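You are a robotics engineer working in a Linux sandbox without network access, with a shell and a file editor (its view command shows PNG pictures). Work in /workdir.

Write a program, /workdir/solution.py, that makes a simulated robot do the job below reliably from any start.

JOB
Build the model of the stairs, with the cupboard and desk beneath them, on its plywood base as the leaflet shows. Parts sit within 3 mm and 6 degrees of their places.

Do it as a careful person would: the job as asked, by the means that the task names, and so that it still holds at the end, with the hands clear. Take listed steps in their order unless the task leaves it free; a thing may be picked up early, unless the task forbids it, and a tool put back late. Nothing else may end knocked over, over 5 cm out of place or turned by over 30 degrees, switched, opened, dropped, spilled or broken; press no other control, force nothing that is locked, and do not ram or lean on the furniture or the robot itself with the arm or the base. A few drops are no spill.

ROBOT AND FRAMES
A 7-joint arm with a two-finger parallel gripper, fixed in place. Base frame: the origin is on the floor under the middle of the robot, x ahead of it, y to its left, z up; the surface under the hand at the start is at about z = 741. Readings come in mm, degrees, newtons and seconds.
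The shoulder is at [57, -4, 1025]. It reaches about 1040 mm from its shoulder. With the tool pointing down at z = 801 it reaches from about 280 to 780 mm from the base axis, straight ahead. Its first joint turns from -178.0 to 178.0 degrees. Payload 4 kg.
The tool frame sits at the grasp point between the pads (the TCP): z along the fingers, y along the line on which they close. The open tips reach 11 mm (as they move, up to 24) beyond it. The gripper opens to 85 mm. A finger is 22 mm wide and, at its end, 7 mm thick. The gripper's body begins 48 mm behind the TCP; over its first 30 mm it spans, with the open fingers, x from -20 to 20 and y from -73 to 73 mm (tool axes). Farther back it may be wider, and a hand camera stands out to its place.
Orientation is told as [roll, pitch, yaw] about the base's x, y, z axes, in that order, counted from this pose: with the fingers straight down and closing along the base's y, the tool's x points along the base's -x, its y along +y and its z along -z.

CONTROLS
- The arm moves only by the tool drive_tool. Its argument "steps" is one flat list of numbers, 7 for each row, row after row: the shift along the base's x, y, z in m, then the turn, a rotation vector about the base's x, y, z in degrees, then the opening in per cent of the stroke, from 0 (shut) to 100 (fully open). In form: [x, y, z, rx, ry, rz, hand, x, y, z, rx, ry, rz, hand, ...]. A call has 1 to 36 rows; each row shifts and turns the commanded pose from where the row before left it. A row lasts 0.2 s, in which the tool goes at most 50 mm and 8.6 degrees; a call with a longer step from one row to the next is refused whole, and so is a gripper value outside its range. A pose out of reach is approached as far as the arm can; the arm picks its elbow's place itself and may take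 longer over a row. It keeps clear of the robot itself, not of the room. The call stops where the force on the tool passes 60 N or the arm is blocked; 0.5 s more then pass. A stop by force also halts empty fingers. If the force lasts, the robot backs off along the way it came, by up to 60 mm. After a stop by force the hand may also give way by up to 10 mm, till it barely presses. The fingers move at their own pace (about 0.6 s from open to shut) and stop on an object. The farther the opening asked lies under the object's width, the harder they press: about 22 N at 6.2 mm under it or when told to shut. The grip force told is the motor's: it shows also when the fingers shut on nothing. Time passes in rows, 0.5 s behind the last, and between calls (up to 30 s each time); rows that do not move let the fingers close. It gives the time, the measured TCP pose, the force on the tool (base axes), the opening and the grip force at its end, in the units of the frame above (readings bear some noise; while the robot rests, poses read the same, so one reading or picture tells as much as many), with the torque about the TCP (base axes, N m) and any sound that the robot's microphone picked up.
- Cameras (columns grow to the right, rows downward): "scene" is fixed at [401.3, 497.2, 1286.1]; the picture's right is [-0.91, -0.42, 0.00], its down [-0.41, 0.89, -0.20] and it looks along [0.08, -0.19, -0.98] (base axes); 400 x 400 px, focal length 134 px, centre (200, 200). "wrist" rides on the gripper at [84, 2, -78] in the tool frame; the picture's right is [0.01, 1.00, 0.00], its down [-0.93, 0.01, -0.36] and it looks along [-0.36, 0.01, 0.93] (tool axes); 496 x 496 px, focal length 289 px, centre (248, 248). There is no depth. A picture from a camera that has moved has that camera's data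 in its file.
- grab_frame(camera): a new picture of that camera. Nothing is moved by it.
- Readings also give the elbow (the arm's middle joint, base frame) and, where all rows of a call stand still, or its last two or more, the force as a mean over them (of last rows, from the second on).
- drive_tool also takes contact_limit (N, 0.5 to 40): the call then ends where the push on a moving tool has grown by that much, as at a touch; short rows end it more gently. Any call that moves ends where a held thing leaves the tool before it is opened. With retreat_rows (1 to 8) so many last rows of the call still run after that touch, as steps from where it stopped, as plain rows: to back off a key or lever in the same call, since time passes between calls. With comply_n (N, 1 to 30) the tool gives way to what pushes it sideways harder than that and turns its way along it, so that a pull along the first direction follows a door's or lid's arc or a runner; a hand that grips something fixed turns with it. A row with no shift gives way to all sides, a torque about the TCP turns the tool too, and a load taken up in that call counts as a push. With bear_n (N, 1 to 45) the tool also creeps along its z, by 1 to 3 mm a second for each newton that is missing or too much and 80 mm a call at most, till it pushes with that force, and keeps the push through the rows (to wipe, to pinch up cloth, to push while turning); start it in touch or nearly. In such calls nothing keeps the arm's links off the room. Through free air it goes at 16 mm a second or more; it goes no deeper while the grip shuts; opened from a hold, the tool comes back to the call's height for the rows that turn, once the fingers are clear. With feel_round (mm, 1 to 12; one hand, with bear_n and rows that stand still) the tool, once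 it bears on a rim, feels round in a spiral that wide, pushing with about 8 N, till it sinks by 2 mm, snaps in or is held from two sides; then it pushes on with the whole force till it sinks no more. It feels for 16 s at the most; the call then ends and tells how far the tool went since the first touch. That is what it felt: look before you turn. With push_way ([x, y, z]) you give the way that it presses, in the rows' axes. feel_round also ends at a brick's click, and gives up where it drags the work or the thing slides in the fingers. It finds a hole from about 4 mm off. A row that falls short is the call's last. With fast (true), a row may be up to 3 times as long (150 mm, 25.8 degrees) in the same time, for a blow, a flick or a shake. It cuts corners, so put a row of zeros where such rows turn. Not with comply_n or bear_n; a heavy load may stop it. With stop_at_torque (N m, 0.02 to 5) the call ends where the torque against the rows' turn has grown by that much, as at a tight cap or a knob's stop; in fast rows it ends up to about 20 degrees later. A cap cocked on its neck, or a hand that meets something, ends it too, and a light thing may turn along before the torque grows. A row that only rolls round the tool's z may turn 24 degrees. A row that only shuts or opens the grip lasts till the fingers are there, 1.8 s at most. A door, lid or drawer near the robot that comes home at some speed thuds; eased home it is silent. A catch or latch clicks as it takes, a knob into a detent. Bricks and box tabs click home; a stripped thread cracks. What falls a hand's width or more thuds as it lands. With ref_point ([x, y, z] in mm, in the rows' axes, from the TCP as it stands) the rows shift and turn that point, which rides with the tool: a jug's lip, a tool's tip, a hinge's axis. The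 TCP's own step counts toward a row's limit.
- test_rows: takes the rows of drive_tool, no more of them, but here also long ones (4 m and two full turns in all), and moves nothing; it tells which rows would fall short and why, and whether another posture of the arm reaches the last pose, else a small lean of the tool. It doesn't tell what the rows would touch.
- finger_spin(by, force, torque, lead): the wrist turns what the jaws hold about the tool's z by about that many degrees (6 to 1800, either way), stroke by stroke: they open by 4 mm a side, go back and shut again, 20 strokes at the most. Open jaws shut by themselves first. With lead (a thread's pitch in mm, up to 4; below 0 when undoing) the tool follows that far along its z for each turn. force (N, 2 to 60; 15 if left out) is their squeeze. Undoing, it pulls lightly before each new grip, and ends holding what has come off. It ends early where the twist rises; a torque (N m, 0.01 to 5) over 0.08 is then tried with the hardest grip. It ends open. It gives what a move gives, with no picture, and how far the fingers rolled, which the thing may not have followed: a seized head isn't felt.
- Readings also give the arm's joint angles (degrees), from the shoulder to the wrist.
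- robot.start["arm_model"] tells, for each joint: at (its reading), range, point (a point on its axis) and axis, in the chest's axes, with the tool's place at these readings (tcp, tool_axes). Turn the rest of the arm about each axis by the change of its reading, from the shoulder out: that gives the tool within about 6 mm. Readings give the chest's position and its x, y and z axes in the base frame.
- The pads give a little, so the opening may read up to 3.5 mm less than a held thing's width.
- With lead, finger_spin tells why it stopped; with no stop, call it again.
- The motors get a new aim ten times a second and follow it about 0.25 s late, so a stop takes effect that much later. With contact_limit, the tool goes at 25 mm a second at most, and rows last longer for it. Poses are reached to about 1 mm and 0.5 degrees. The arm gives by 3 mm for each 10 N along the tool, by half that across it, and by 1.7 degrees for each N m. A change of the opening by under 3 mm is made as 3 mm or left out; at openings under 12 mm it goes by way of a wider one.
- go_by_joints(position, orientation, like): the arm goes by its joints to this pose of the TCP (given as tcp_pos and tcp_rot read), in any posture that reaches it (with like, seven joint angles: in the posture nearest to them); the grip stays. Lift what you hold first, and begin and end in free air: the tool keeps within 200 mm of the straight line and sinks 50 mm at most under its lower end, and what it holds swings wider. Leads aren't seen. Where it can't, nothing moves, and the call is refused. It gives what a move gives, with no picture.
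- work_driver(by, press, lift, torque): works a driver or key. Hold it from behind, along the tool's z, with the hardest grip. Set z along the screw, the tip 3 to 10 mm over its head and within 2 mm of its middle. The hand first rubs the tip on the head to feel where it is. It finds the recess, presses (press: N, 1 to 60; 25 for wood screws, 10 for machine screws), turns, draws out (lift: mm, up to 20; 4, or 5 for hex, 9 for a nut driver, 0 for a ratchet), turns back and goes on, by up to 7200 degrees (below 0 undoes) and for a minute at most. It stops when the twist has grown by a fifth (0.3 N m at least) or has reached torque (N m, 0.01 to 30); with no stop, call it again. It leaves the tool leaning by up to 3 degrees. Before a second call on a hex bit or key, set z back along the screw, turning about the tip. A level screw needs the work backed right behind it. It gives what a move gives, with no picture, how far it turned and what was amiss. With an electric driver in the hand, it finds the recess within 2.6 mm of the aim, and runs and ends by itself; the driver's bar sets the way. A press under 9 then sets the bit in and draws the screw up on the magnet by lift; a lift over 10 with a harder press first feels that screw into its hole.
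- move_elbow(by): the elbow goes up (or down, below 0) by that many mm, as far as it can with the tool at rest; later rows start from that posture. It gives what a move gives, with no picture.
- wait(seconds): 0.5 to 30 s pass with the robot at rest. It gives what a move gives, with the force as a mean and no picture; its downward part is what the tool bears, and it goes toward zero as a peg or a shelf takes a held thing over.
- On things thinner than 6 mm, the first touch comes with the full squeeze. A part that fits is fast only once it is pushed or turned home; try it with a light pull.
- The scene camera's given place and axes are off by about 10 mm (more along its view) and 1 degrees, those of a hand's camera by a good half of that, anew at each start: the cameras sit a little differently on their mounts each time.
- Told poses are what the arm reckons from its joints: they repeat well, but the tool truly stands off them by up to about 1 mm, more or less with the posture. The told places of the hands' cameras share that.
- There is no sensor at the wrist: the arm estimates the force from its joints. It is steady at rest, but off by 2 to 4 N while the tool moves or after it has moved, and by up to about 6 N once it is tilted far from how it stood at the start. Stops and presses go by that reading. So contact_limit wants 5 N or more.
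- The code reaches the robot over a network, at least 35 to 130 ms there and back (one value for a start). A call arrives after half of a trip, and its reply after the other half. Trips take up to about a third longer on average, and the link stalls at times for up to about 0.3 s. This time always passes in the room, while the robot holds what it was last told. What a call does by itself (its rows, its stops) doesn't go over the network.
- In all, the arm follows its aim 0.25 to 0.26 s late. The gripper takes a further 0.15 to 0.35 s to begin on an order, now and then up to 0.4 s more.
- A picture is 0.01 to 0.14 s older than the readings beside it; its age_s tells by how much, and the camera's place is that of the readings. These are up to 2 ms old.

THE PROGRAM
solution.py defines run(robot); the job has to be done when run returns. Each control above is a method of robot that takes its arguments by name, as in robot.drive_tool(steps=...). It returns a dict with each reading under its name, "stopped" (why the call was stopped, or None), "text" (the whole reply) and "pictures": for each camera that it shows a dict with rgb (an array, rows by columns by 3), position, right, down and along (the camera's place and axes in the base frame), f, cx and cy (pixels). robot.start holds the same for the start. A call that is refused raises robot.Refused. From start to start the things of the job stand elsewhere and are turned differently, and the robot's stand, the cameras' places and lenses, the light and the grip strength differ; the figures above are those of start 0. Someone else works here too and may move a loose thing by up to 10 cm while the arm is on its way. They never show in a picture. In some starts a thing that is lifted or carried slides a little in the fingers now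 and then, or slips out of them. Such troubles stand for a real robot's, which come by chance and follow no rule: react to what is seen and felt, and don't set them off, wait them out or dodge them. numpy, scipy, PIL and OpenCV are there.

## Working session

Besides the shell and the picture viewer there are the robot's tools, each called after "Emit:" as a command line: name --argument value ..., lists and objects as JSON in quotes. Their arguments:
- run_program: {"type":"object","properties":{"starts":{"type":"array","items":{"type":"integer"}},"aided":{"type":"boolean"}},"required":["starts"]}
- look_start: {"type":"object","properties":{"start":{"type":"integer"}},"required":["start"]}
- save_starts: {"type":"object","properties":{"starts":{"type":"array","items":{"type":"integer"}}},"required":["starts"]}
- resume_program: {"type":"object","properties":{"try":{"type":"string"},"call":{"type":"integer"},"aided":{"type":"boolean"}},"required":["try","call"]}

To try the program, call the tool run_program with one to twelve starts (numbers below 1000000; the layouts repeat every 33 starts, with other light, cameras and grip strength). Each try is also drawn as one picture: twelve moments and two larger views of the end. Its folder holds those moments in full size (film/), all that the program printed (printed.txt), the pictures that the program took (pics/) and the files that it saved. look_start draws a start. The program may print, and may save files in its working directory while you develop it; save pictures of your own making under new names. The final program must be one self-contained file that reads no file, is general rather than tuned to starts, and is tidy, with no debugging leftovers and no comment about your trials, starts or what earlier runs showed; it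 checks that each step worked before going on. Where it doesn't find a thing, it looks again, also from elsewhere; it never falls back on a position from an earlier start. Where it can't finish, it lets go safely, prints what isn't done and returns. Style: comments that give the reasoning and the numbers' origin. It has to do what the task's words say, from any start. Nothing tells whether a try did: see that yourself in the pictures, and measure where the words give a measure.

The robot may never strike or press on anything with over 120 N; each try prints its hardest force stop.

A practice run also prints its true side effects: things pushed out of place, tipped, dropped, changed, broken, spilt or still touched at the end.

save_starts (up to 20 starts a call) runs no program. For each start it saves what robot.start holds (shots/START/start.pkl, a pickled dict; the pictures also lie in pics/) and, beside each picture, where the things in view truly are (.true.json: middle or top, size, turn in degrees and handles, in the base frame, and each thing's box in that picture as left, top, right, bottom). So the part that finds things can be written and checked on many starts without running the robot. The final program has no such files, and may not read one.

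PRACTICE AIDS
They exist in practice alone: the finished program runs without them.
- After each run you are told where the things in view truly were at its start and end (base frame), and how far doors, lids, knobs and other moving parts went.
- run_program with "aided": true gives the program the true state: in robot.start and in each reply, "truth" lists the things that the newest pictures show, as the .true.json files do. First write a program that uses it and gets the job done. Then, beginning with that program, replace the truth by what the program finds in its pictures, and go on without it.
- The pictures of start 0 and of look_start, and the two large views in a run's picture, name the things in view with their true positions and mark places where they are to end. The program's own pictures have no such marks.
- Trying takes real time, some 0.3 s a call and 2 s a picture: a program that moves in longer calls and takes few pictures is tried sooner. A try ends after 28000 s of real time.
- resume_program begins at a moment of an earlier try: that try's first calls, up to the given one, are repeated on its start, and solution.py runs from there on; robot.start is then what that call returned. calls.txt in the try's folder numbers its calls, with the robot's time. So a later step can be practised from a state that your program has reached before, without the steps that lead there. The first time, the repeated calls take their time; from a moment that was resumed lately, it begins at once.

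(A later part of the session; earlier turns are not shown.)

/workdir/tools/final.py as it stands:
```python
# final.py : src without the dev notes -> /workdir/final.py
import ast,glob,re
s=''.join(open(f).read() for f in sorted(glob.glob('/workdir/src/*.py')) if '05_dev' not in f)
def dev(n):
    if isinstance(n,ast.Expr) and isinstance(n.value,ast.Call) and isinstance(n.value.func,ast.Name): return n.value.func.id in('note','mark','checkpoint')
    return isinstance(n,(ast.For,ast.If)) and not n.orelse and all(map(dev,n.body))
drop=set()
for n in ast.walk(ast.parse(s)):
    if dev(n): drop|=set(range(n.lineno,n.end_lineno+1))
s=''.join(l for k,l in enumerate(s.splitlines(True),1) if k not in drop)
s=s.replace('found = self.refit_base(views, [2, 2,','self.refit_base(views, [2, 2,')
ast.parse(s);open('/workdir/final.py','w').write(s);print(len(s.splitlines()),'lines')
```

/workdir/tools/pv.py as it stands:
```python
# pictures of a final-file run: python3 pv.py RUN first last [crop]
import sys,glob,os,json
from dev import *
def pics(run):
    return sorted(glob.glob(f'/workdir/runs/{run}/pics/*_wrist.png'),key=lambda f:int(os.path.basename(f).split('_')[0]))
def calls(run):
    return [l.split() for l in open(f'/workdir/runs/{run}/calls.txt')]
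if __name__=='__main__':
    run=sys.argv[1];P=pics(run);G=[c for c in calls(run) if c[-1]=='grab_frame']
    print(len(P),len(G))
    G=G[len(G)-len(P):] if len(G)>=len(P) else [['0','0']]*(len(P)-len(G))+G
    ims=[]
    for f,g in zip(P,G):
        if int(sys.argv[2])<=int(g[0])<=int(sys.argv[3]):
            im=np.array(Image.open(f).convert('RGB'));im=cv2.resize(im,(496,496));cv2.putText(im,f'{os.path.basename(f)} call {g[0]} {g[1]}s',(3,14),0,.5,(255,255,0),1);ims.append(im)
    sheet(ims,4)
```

View /workdir/v/a.png

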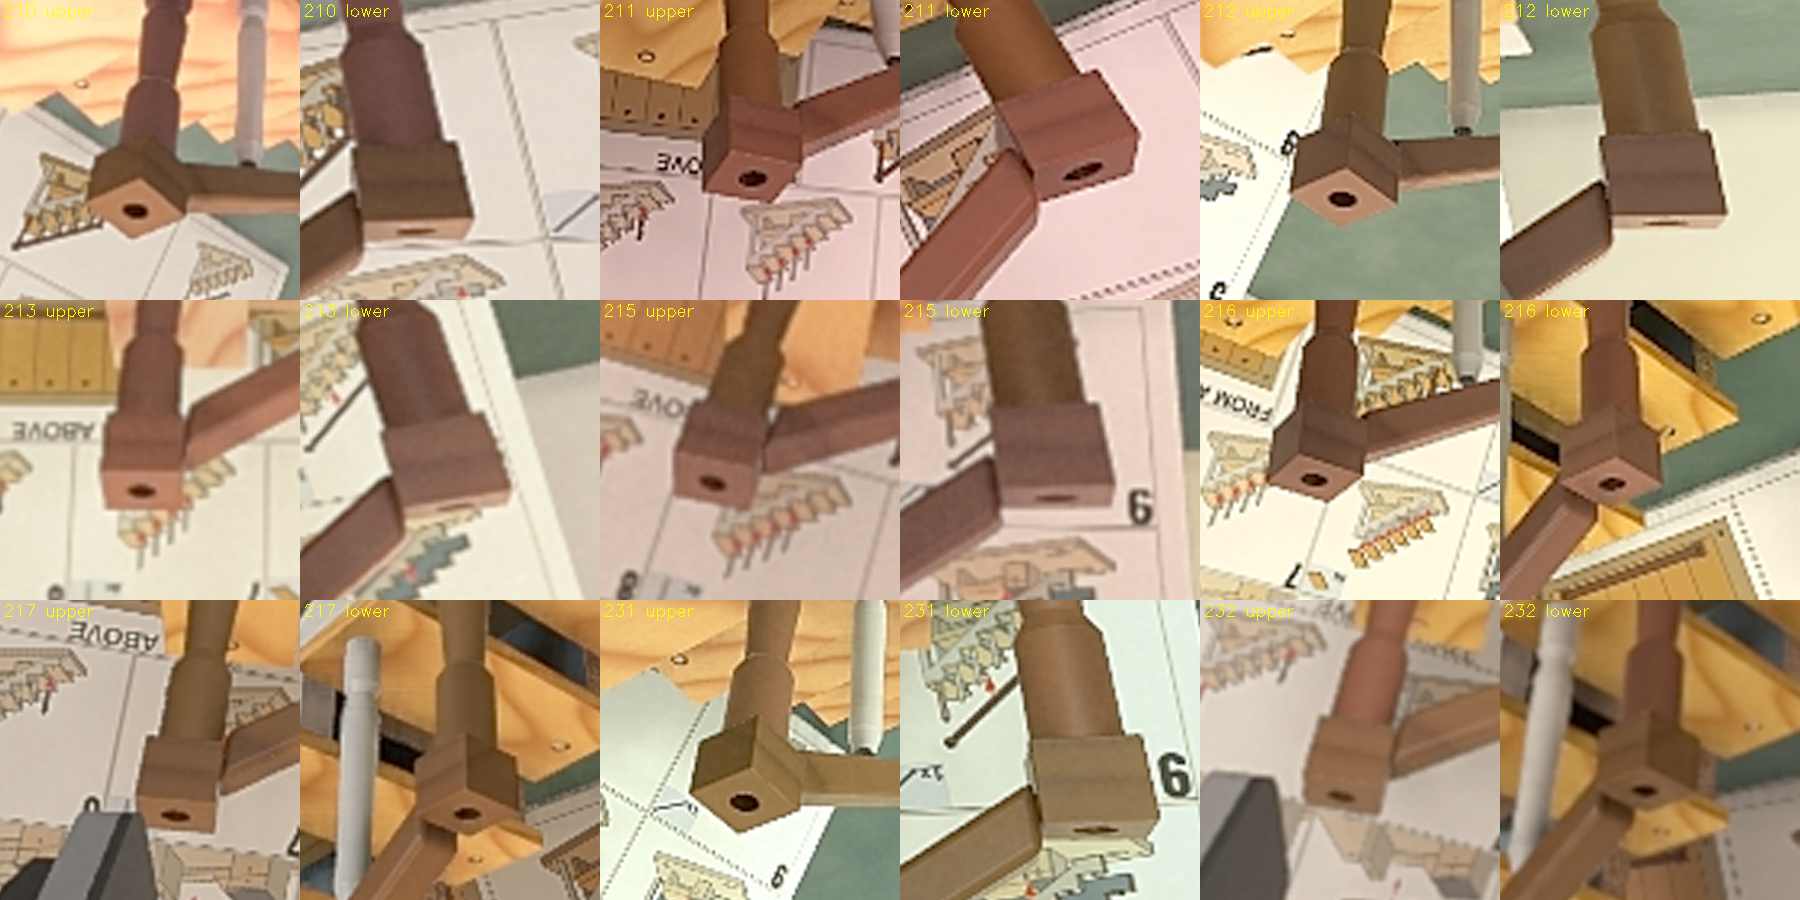

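View /workdir/runs/044_start214/film.png

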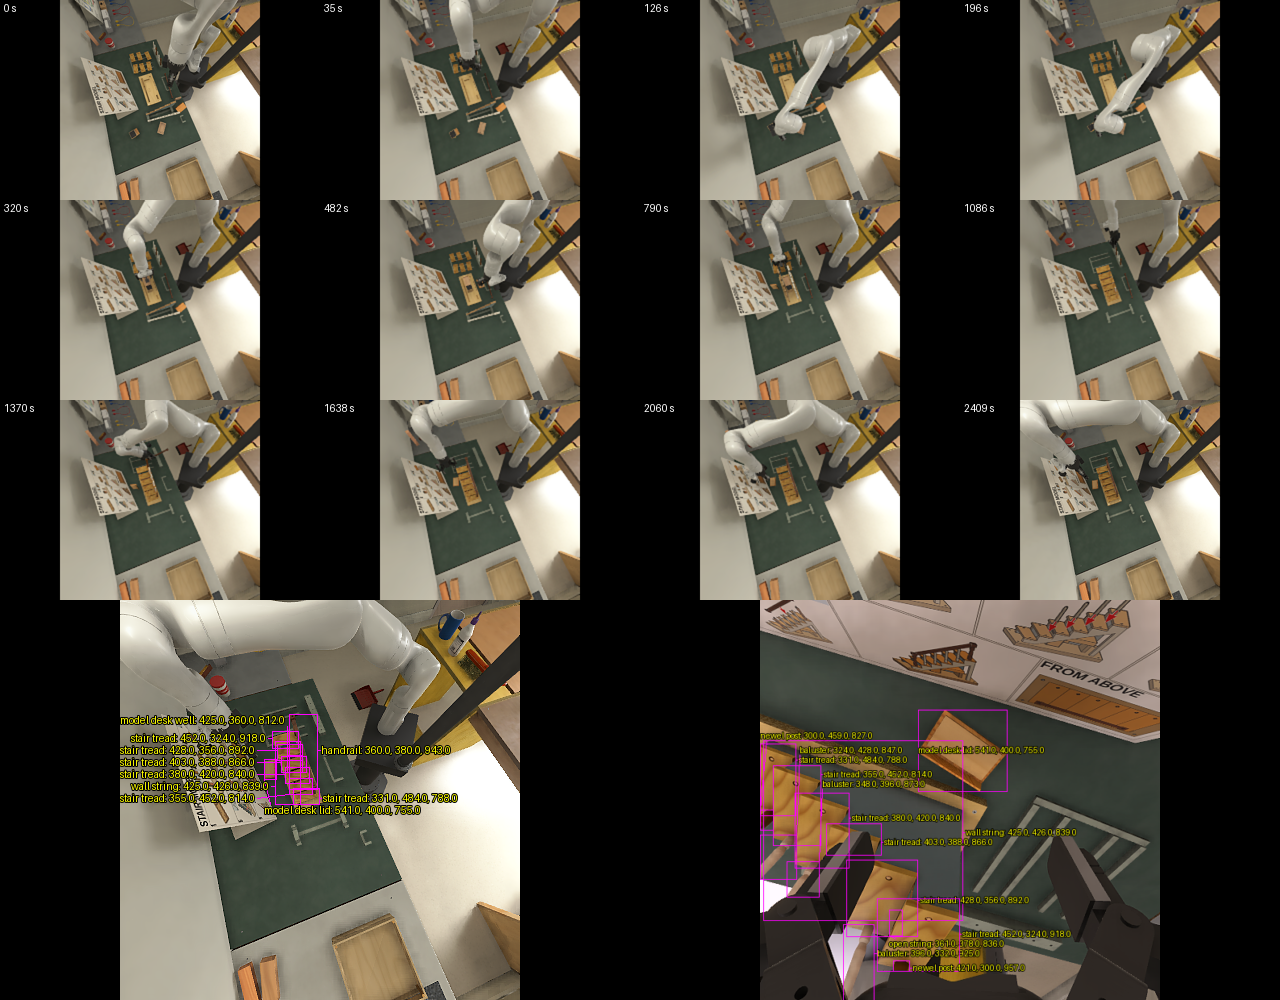

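```bash
cd /workdir/tools; awk '$2>330 && $2<720' ../runs/044_start214/calls.txt | awk '{printf "%s:%d:%s ", $1,$2,substr($4,1,2)}'; echo; grep -n "def find_again" -A75 ../final.py
```

```text
142:332:dr 143:332:gr 144:334:dr 145:336:dr 146:336:dr 147:340:dr 148:340:gr 149:347:dr 150:348:dr 151:354:dr 152:356:dr 153:356:gr 154:359:dr 155:359:gr 156:363:dr 157:363:gr 158:383:dr 159:384:gr 160:389:dr 161:389:gr 162:394:dr 163:394:gr 164:408:dr 165:410:dr 166:410:gr 167:418:dr 168:420:dr 169:420:gr 170:421:dr 171:421:gr 172:425:dr 173:425:gr 174:457:dr 175:462:dr 176:462:gr 177:466:dr 178:468:dr 179:469:dr 180:472:dr 181:473:dr 182:475:dr 183:475:gr 184:479:dr 185:479:gr 186:482:dr 187:482:gr 188:498:dr 189:498:gr 190:502:dr 191:502:gr 192:506:dr 193:506:gr 194:540:dr 195:540:gr 196:542:dr 197:547:dr 198:547:gr 199:549:dr 200:550:dr 201:551:dr 202:557:dr 203:557:gr 204:566:dr 205:569:dr 206:570:dr 207:570:gr 208:574:dr 209:575:dr 210:577:dr 211:578:dr 212:583:dr 213:585:dr 214:585:gr 215:587:dr 216:593:dr 217:595:mo 218:595:gr 219:598:dr 220:600:dr 221:601:dr 222:607:dr 223:607:gr 224:608:dr 225:608:gr 226:613:dr 227:614:dr 228:615:dr 229:617:dr 230:619:dr 231:626:dr 232:628:dr 233:628:gr 234:631:dr 235:631:gr 236:635:dr 237:635:gr 238:651:dr 239:653:mo 240:653:gr 241:656:dr 242:656:gr 243:660:dr 244:660:gr 245:672:dr 246:675:dr 247:675:gr 248:677:dr 249:677:gr 250:686:dr 251:688:dr 252:688:gr 253:691:dr 254:691:gr 255:699:dr 256:699:gr 257:701:dr 258:704:dr 259:705:gr 260:707:dr 261:709:dr 262:709:dr 263:717:dr 264:717:gr 
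1714:    def find_again(self, part):
1715-        with self.warily(part):
1716-            last, part.pose, part.fitted = part.pose, None, False
1717-            score, T = self.search(part, last)
1718-        if score < 0.62 * part.kind.clear:
1719-            raise Stuck(f"the {part.kind.name} cannot be found")
1720-        part.pose = part.kind.nearest_twin(T, self.top if last is None else last)
1721-
1722-
1723-def base_in(view):
1724-    """The score and the pose of the best match for the whole base in one picture. Its open side faces the robot."""
1725-    survey = Survey([view], shift(z=BENCH_Z), (0, 850), (-600, 800))
1726-    starts = [T @ turn(half * EZ) for T in survey.candidates(BASE, shift(z=BASE_THICK), 360, 5) for half in (0, 180)]
1727-    fits = [fit(BASE, T @ shift(x, 0, z), [view], [9, 9, 10, 1e-4, 1e-4, 3], reaches=(4, 3, 2, 1.5, 1.5))
1728-            for T in starts if apply(inv(T), SHOULDER)[1] < 0 for x in (-8, 0, 8) for z in (-15, 0, 15)]
1729-    scores = [f.support * colour_match(BASE, f.pose, [view], enough=0.4) * view.shows(apply(f.pose, BASE.skin)).mean()
1730-              for f in fits]
1731-    return max(scores), fits[np.argmax(scores)].pose
1732-
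1733-
1734-def rate(shape, T, views, blockers, tilted):
1735-    """Fit a shape and score it by its edges and its colour. A free tilt flatters the fit, so it costs a little."""
1736-    tilt = 5 if tilted else 0.2
1737-    found = fit(shape, T, views, [3, 3, 3, tilt, tilt, 4], None, blockers, (4, 3, 2, 1.5, 1.5))
1738-    colour = colour_match(shape, found.pose, views, blockers, 0.6)
1739-    return found.support * colour * ramp(found.count, 0, 60) - 0.03 * tilted, found.pose
1740-
1741-
1742-def polish(shape, T, views, blockers):
1743-    """Like rate, from a rough start: turn, tip and shift the shape for as long as that betters its score."""
1744-    best, gain = rate(shape, T, views, blockers, True), 1.0
1745-    while gain > 0.01:
1746-        score, T = best
1747-        centre = apply(T, shape.centre)
1748-        moves = [(turn(yaw * EZ, centre), False) for yaw in (0, 180)]
1749-        if shape.flat_sided:
1750-            moves += [(turn(roll * T[:3, :3] @ shape.long_axis, centre), True) for roll in range(30, 360, 30)]
1751-        moves += [(turn(angle * axis, centre), True) for angle in (12, 28) for axis in circle(0, 0, 0, 1, 6)]
1752-        moves += [(pose(step * axis), True) for step in (-7, 7) for axis in T[:3, :3].T]
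1753-        if shape.radius > 50:          # one end may be right while the other is a pin's length off
1754-            half = shape.radius * T[:3, :3] @ shape.long_axis
1755-            level = unit(np.cross(half, EZ))
1756-            moves += [(turn(np.degrees(4.5 / shape.radius) * way * axis, centre + end), True)
1757-                      for end in (half, -half) for axis in (level, unit(np.cross(half, level))) for way in (1, -1)]
1758-        best = max([best] + [rate(shape, M @ T, views, blockers, tilted) for M, tilted in moves], key=lambda s: s[0])
1759-        gain = best[0] - score
1760-    return best
1761-
1762-
1763-def overlaps(shape, T, things):
1764-    """Whether a shape would reach into one of the things, or lie under it."""
1765-    points = apply(T, shape.skin[::2])
1766-    inside = np.any([other.distance(apply(inv(U), points)) < -0.7 for other, U in things], 0)
1767-    same = any(norm(apply(U, other.centre) - apply(T, shape.centre)) < 12 for other, U in things)
1768-    return same or inside.mean() > 0.12 or in_sight(points, points[0] + 1e3 * EZ, things).mean() < 0.3
1769-
1770-
1771-def best_views(views, shape, T, blockers):
1772-    """The four views that show most of a shape, the best last."""
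1773-    points = apply(T, shape.skin[::4])
1774-    return sorted(views, key=lambda view: view.shows(points, blockers).mean() / norm(view.eye - points.mean(0)))[-4:]
1775-
1776-
1777-# ----------------------------------------------------------------------------
1778-# Taking parts.
1779-# ----------------------------------------------------------------------------
1780-
1781-Access = collections.namedtuple("Access", "cost twin opening stop", defaults=[None] * 3)
1782-Plan = collections.namedtuple("Plan", "cost grip pick place")
1783-Stop = collections.namedtuple("Stop", "cost release rest put")
1784-NO_ACCESS = Access(np.inf)
1785-LIFT = TENON + 7         # takes any part out of its rack
1786-
1787-
1788-def best_plan(kind, picks, places):
1789-    """The grip that best serves both for taking a part and for putting it down, or None."""
```

```bash
cd /workdir/tools; OMP_NUM_THREADS=1 python3 pv.py 044_start214 148 195; sed -n 1660,1713p ../final.py; grep -n "def measure_held" -A48 ../final.py
```

```text
275 275
            yield distinct(shape, self.matches(survey, shape, kind.rests + lying((0, 9, 18)), 3), 4)
            model = Survey(views, self.top, *np.transpose([BASE.low - 60, BASE.high + 60])[:2])
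            yield distinct(shape, self.matches(model, shape, lying(range(30, 180, 13)), 2), 3)
        for starts in rounds():
            for start in starts:
                score, T = polish(shape, start, best_views(views, shape, start, blockers), blockers)
                if score > best[0] and (norm((T - place)[:3, 3]) < 9 or self.may_rest(shape, T, 4)):
                    best = score, T
            if best[0] > 0.82 * kind.clear:
                break
        return best

    def look_round(self, spot, distance):
        return [self.look_at(spot, distance, bearing(spot - SHOULDER) + side, 25) for side in (-80, 0, 80)]

    def look_model_over(self):
        """Pictures of the model from its open sides."""
        return [self.look_at(apply(self.base, (x, -20, z)), 270, self.heading(angle), slant) for x, z, angle, slant in
                ((-50, 70, -140, 50), (40, 50, -100, 65), (60, 50, -30, 65), (50, 170, -60, 45))]

    def refresh(self, views, xs, ys):
        """A part that falls or is pushed may shift its loose neighbours. Follow those that the views show."""
        for part in self.loose():
            was, part.pose = part.pose, None
            self.blot_known(views)
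            if sum(view.shows(apply(was, part.shape.skin), self.blockers()).mean() for view in views) > 1.5:
                score, T = rate(part.shape, was, views, self.blockers(), True)
                if score < 0.6 * part.kind.clear:
                    score, T = self.hunt(part, views, xs, ys)
                if score > 0.75 * part.kind.clear and norm(apply(T - was, part.shape.centre)) > 2:
                    was = part.kind.nearest_twin(T, was)
            part.pose = was

    def search(self, part, last):
        """Look round the place where a part was last, and failing that everywhere. A close look has to confirm it."""
        def patch(spot, half):
            return [(middle - half, middle + half) for middle in apply(inv(self.top), spot)[:2]]
        views, best = [], (0.0, None)
        for nearby in (True, False, False)[last is None:]:
            if nearby:
                spot = apply(self.top, apply(inv(self.top) @ last, part.shape.centre) * (1, 1, 0.4))
                views, area = self.look_round(spot, 320), patch(spot, 220)
                self.refresh(views, *area)
            elif len(views) < 10:
                views, area = views + self.look_model_over() + self.overview(), (MAT_X, MAT_Y)
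            score, T = self.hunt(part, views, *area)
            if score > 0.3:
                spot = apply(T, part.shape.centre)
                views += self.look_round(spot, 150 + part.shape.radius)
                best = max(best, self.hunt(part, views[-3:], *patch(spot, part.shape.radius + 30)), key=lambda s: s[0])
            if best[0] > 0.75 * part.kind.clear:
                break
        return best

1429:    def measure_held(self):
1430-        """See how the part sits in the hand. The pads fix it across their faces, but it may slide down and turn."""
1431-        self.check_hold()
1432-        view, shape, blockers = self.arm.view(), self.held.shape, self.blockers([self.held])
1433-        pads = view.tool @ shift(z=tip_reach(view.opening) - 10)
1434-        before, down = inv(pads) @ view.tool @ self.gripped, unit(-pads[2, :3] * (1, 0, 1))
1435-
1436-        def slid(found):
1437-            slide = inv(pads) @ found.pose @ inv(before)
1438-            return norm(slide[:3, 3]) + norm(turn_between(np.eye(4), slide))
1439-
1440-        def tried(slide, start):
1441-            return fit(shape, pads @ slide @ inv(pads) @ start, [view], [0.5, 0.4, 0.6, 0.5, 0.8, 0.4], pads, blockers,
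1442-                       (4, 2.5, 1.5, 1.5))
1443-        drops = [pose(d * down) for d in range(0, 16, 3)]
1444-        asides = [pose(d * np.cross(EY, down)) for d in range(-6, 7, 3)]
1445-        turns, cants = [turn(a * EY) for a in range(-12, 13, 3)], [turn(a * EX) for a in range(-12, 13, 3)]
1446-        found = tried(np.eye(4), pads @ before)
1447-        rounds = [[A @ B for A in shifts for B in twists if not np.allclose(A, B)] for shifts, twists in
1448-                  ((drops, turns), (asides, turns[2:-2]), ([inv(drops[1])] + drops[:2], cants))]
1449-        if self.held.kind is RAILS:       # it is seen edge on, so a shift and a turn together can look like neither
1450-            rounds = [drops + turns]
1451-        for slides in rounds:
1452-            # Edges behind the part bear out many a pose by chance, so a slide has to be seen clearly.
1453-            found = max([found] + [tried(slide, found.pose) for slide in slides],
1454-                        key=lambda f: f.support - 0.03 * np.sqrt(slid(f)))
1455-        if found.support < 0.85 * self.least_support(self.held):
1456-            raise Trouble(f"the {self.held.kind.name} has turned in the fingers")
1457-        self.in_hand = inv(view.tool) @ found.pose
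1458-        if slid(found) > 2:
1459-            self.gripped = self.in_hand
1460-        return view
1461-
1462-    def lift_clear(self):
1463-        """A part that has slid or turned in the fingers may still be in its rack. Lift it till it is seen free."""
1464-        arm, room = self.arm, self.room()
1465-        for _ in range(4):
1466-            points = apply(arm.tool @ self.in_hand, self.held.shape.cloud)
1467-            if min(room.gap(points), room.height(points)) > min(4, room.gap(points + 30 * EZ) - 1):
1468-                break
1469-            arm.glide(straight(arm.aim, shift(z=12) @ arm.aim, 6))
1470-            self.measure_held()
1471-
1472-    def raise_elbow(self):
1473-        """The elbow swings aside near a joint's stop and stays there; the reach tests want it up."""
1474-        arm = self.arm
1475-        sunk = posture(arm.tool)[1][2] - arm.elbow[2]
1476-        if sunk > 25 and slack(arm.tool) > 20:
1477-            with contextlib.suppress(arm.robot.Refused):
```

View /workdir/v/a.png

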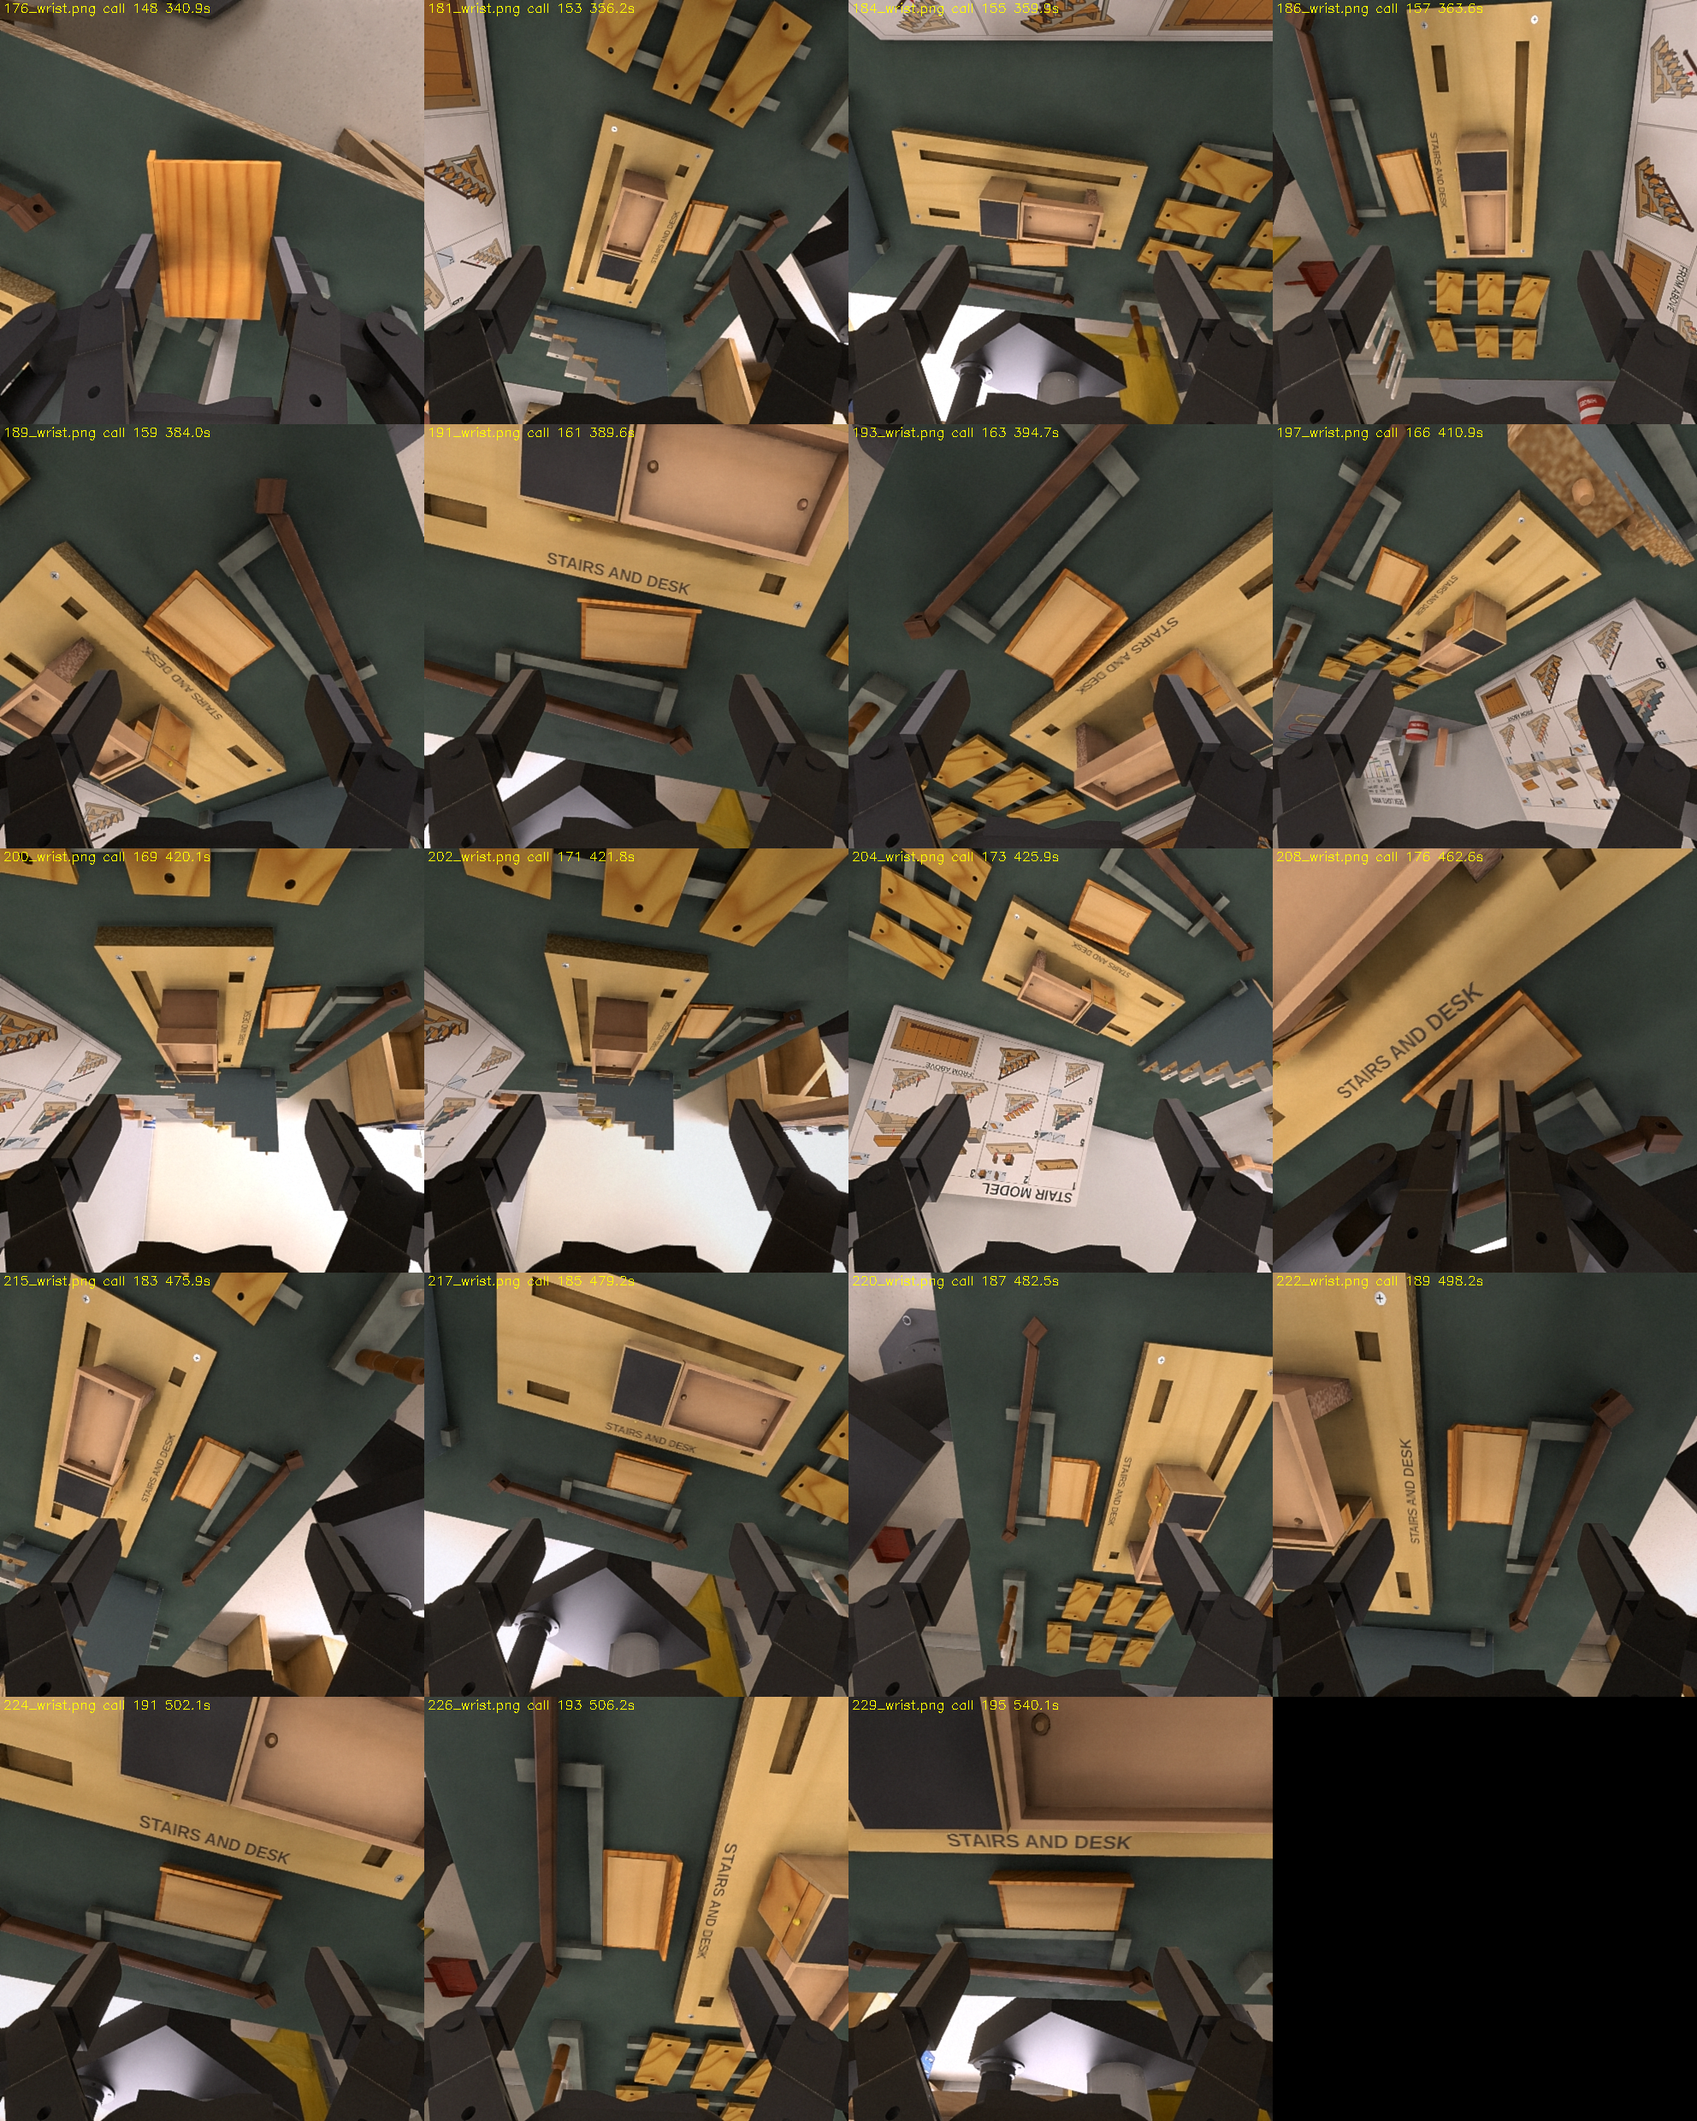

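```bash
cd /workdir/tools; OMP_NUM_THREADS=1 python3 pv.py 044_start214 198 259; sed -n 1625,1660p ../final.py
```

```text
275 275
        for rest in rests:
            upright_post = not shape.flat_sided and rest[2, 2] > 0.9
            starts = survey.candidates(shape, rest, 0 if upright_post else 360, 4 * keep)
            for T in itertools.islice((T for T in starts if self.may_rest(shape, T, 12)), keep):
                near = best_views(survey.views, shape, T, blockers)
                scored += [rate(shape, T, near, blockers, tilted) for tilted in (False, True)]
        return sorted(scored, key=lambda s: -s[0])

    def find_parts(self, views):
        """Give poses to as many parts as the views show."""
        # Parts with more features go first, so that a plainer shape is not laid on them.
        survey = Survey(views, self.top, MAT_X, MAT_Y)
        for kind in (OPEN_STRINGS, WALL_STRINGS, CUPBOARDS, WELLS, RAILS, NEWELS, BALUSTERS, TREADS, LIDS, LEGS):
            self.blot_known(views)
            wanted = [p for p in self.parts if p.kind is kind]
            for score, T in self.matches(survey, kind.shape, kind.rests, len(wanted) + 6):
                if self.may_rest(kind.shape, T, 6):
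                    if not wanted or score < min(0.45, 0.6 * kind.clear):
                        break
                    wanted.pop(0).pose = kind.nearest_twin(T, self.top @ kind.rests[0])

    def hunt(self, part, views, xs, ys):
        """The score and the pose of the best match for a part that may lie on any face, anywhere, or be propped up."""
        kind, shape, place = part.kind, part.shape, self.base @ part.place
        survey, blockers, best = Survey(views, self.top, xs, ys), self.blockers(), (0.0, None)
        self.blot_known(views)

        def lying(heights):
            return [shift(z=height) @ face for face in kind.faces for height in heights]

        def rounds():
            """By its edges, or at its place; level on the mat, a rack or the base; level on the model."""
            starts = Sketch(views, self.top, blockers).candidates(shape, 16)
            scored = [rate(shape, T, best_views(views, shape, T, blockers), blockers, True) for T in starts]
            yield distinct(shape, [s for s in scored if self.may_rest(shape, s[1], 8)], 3) + [place]
            yield distinct(shape, self.matches(survey, shape, kind.rests + lying((0, 9, 18)), 3), 4)
```

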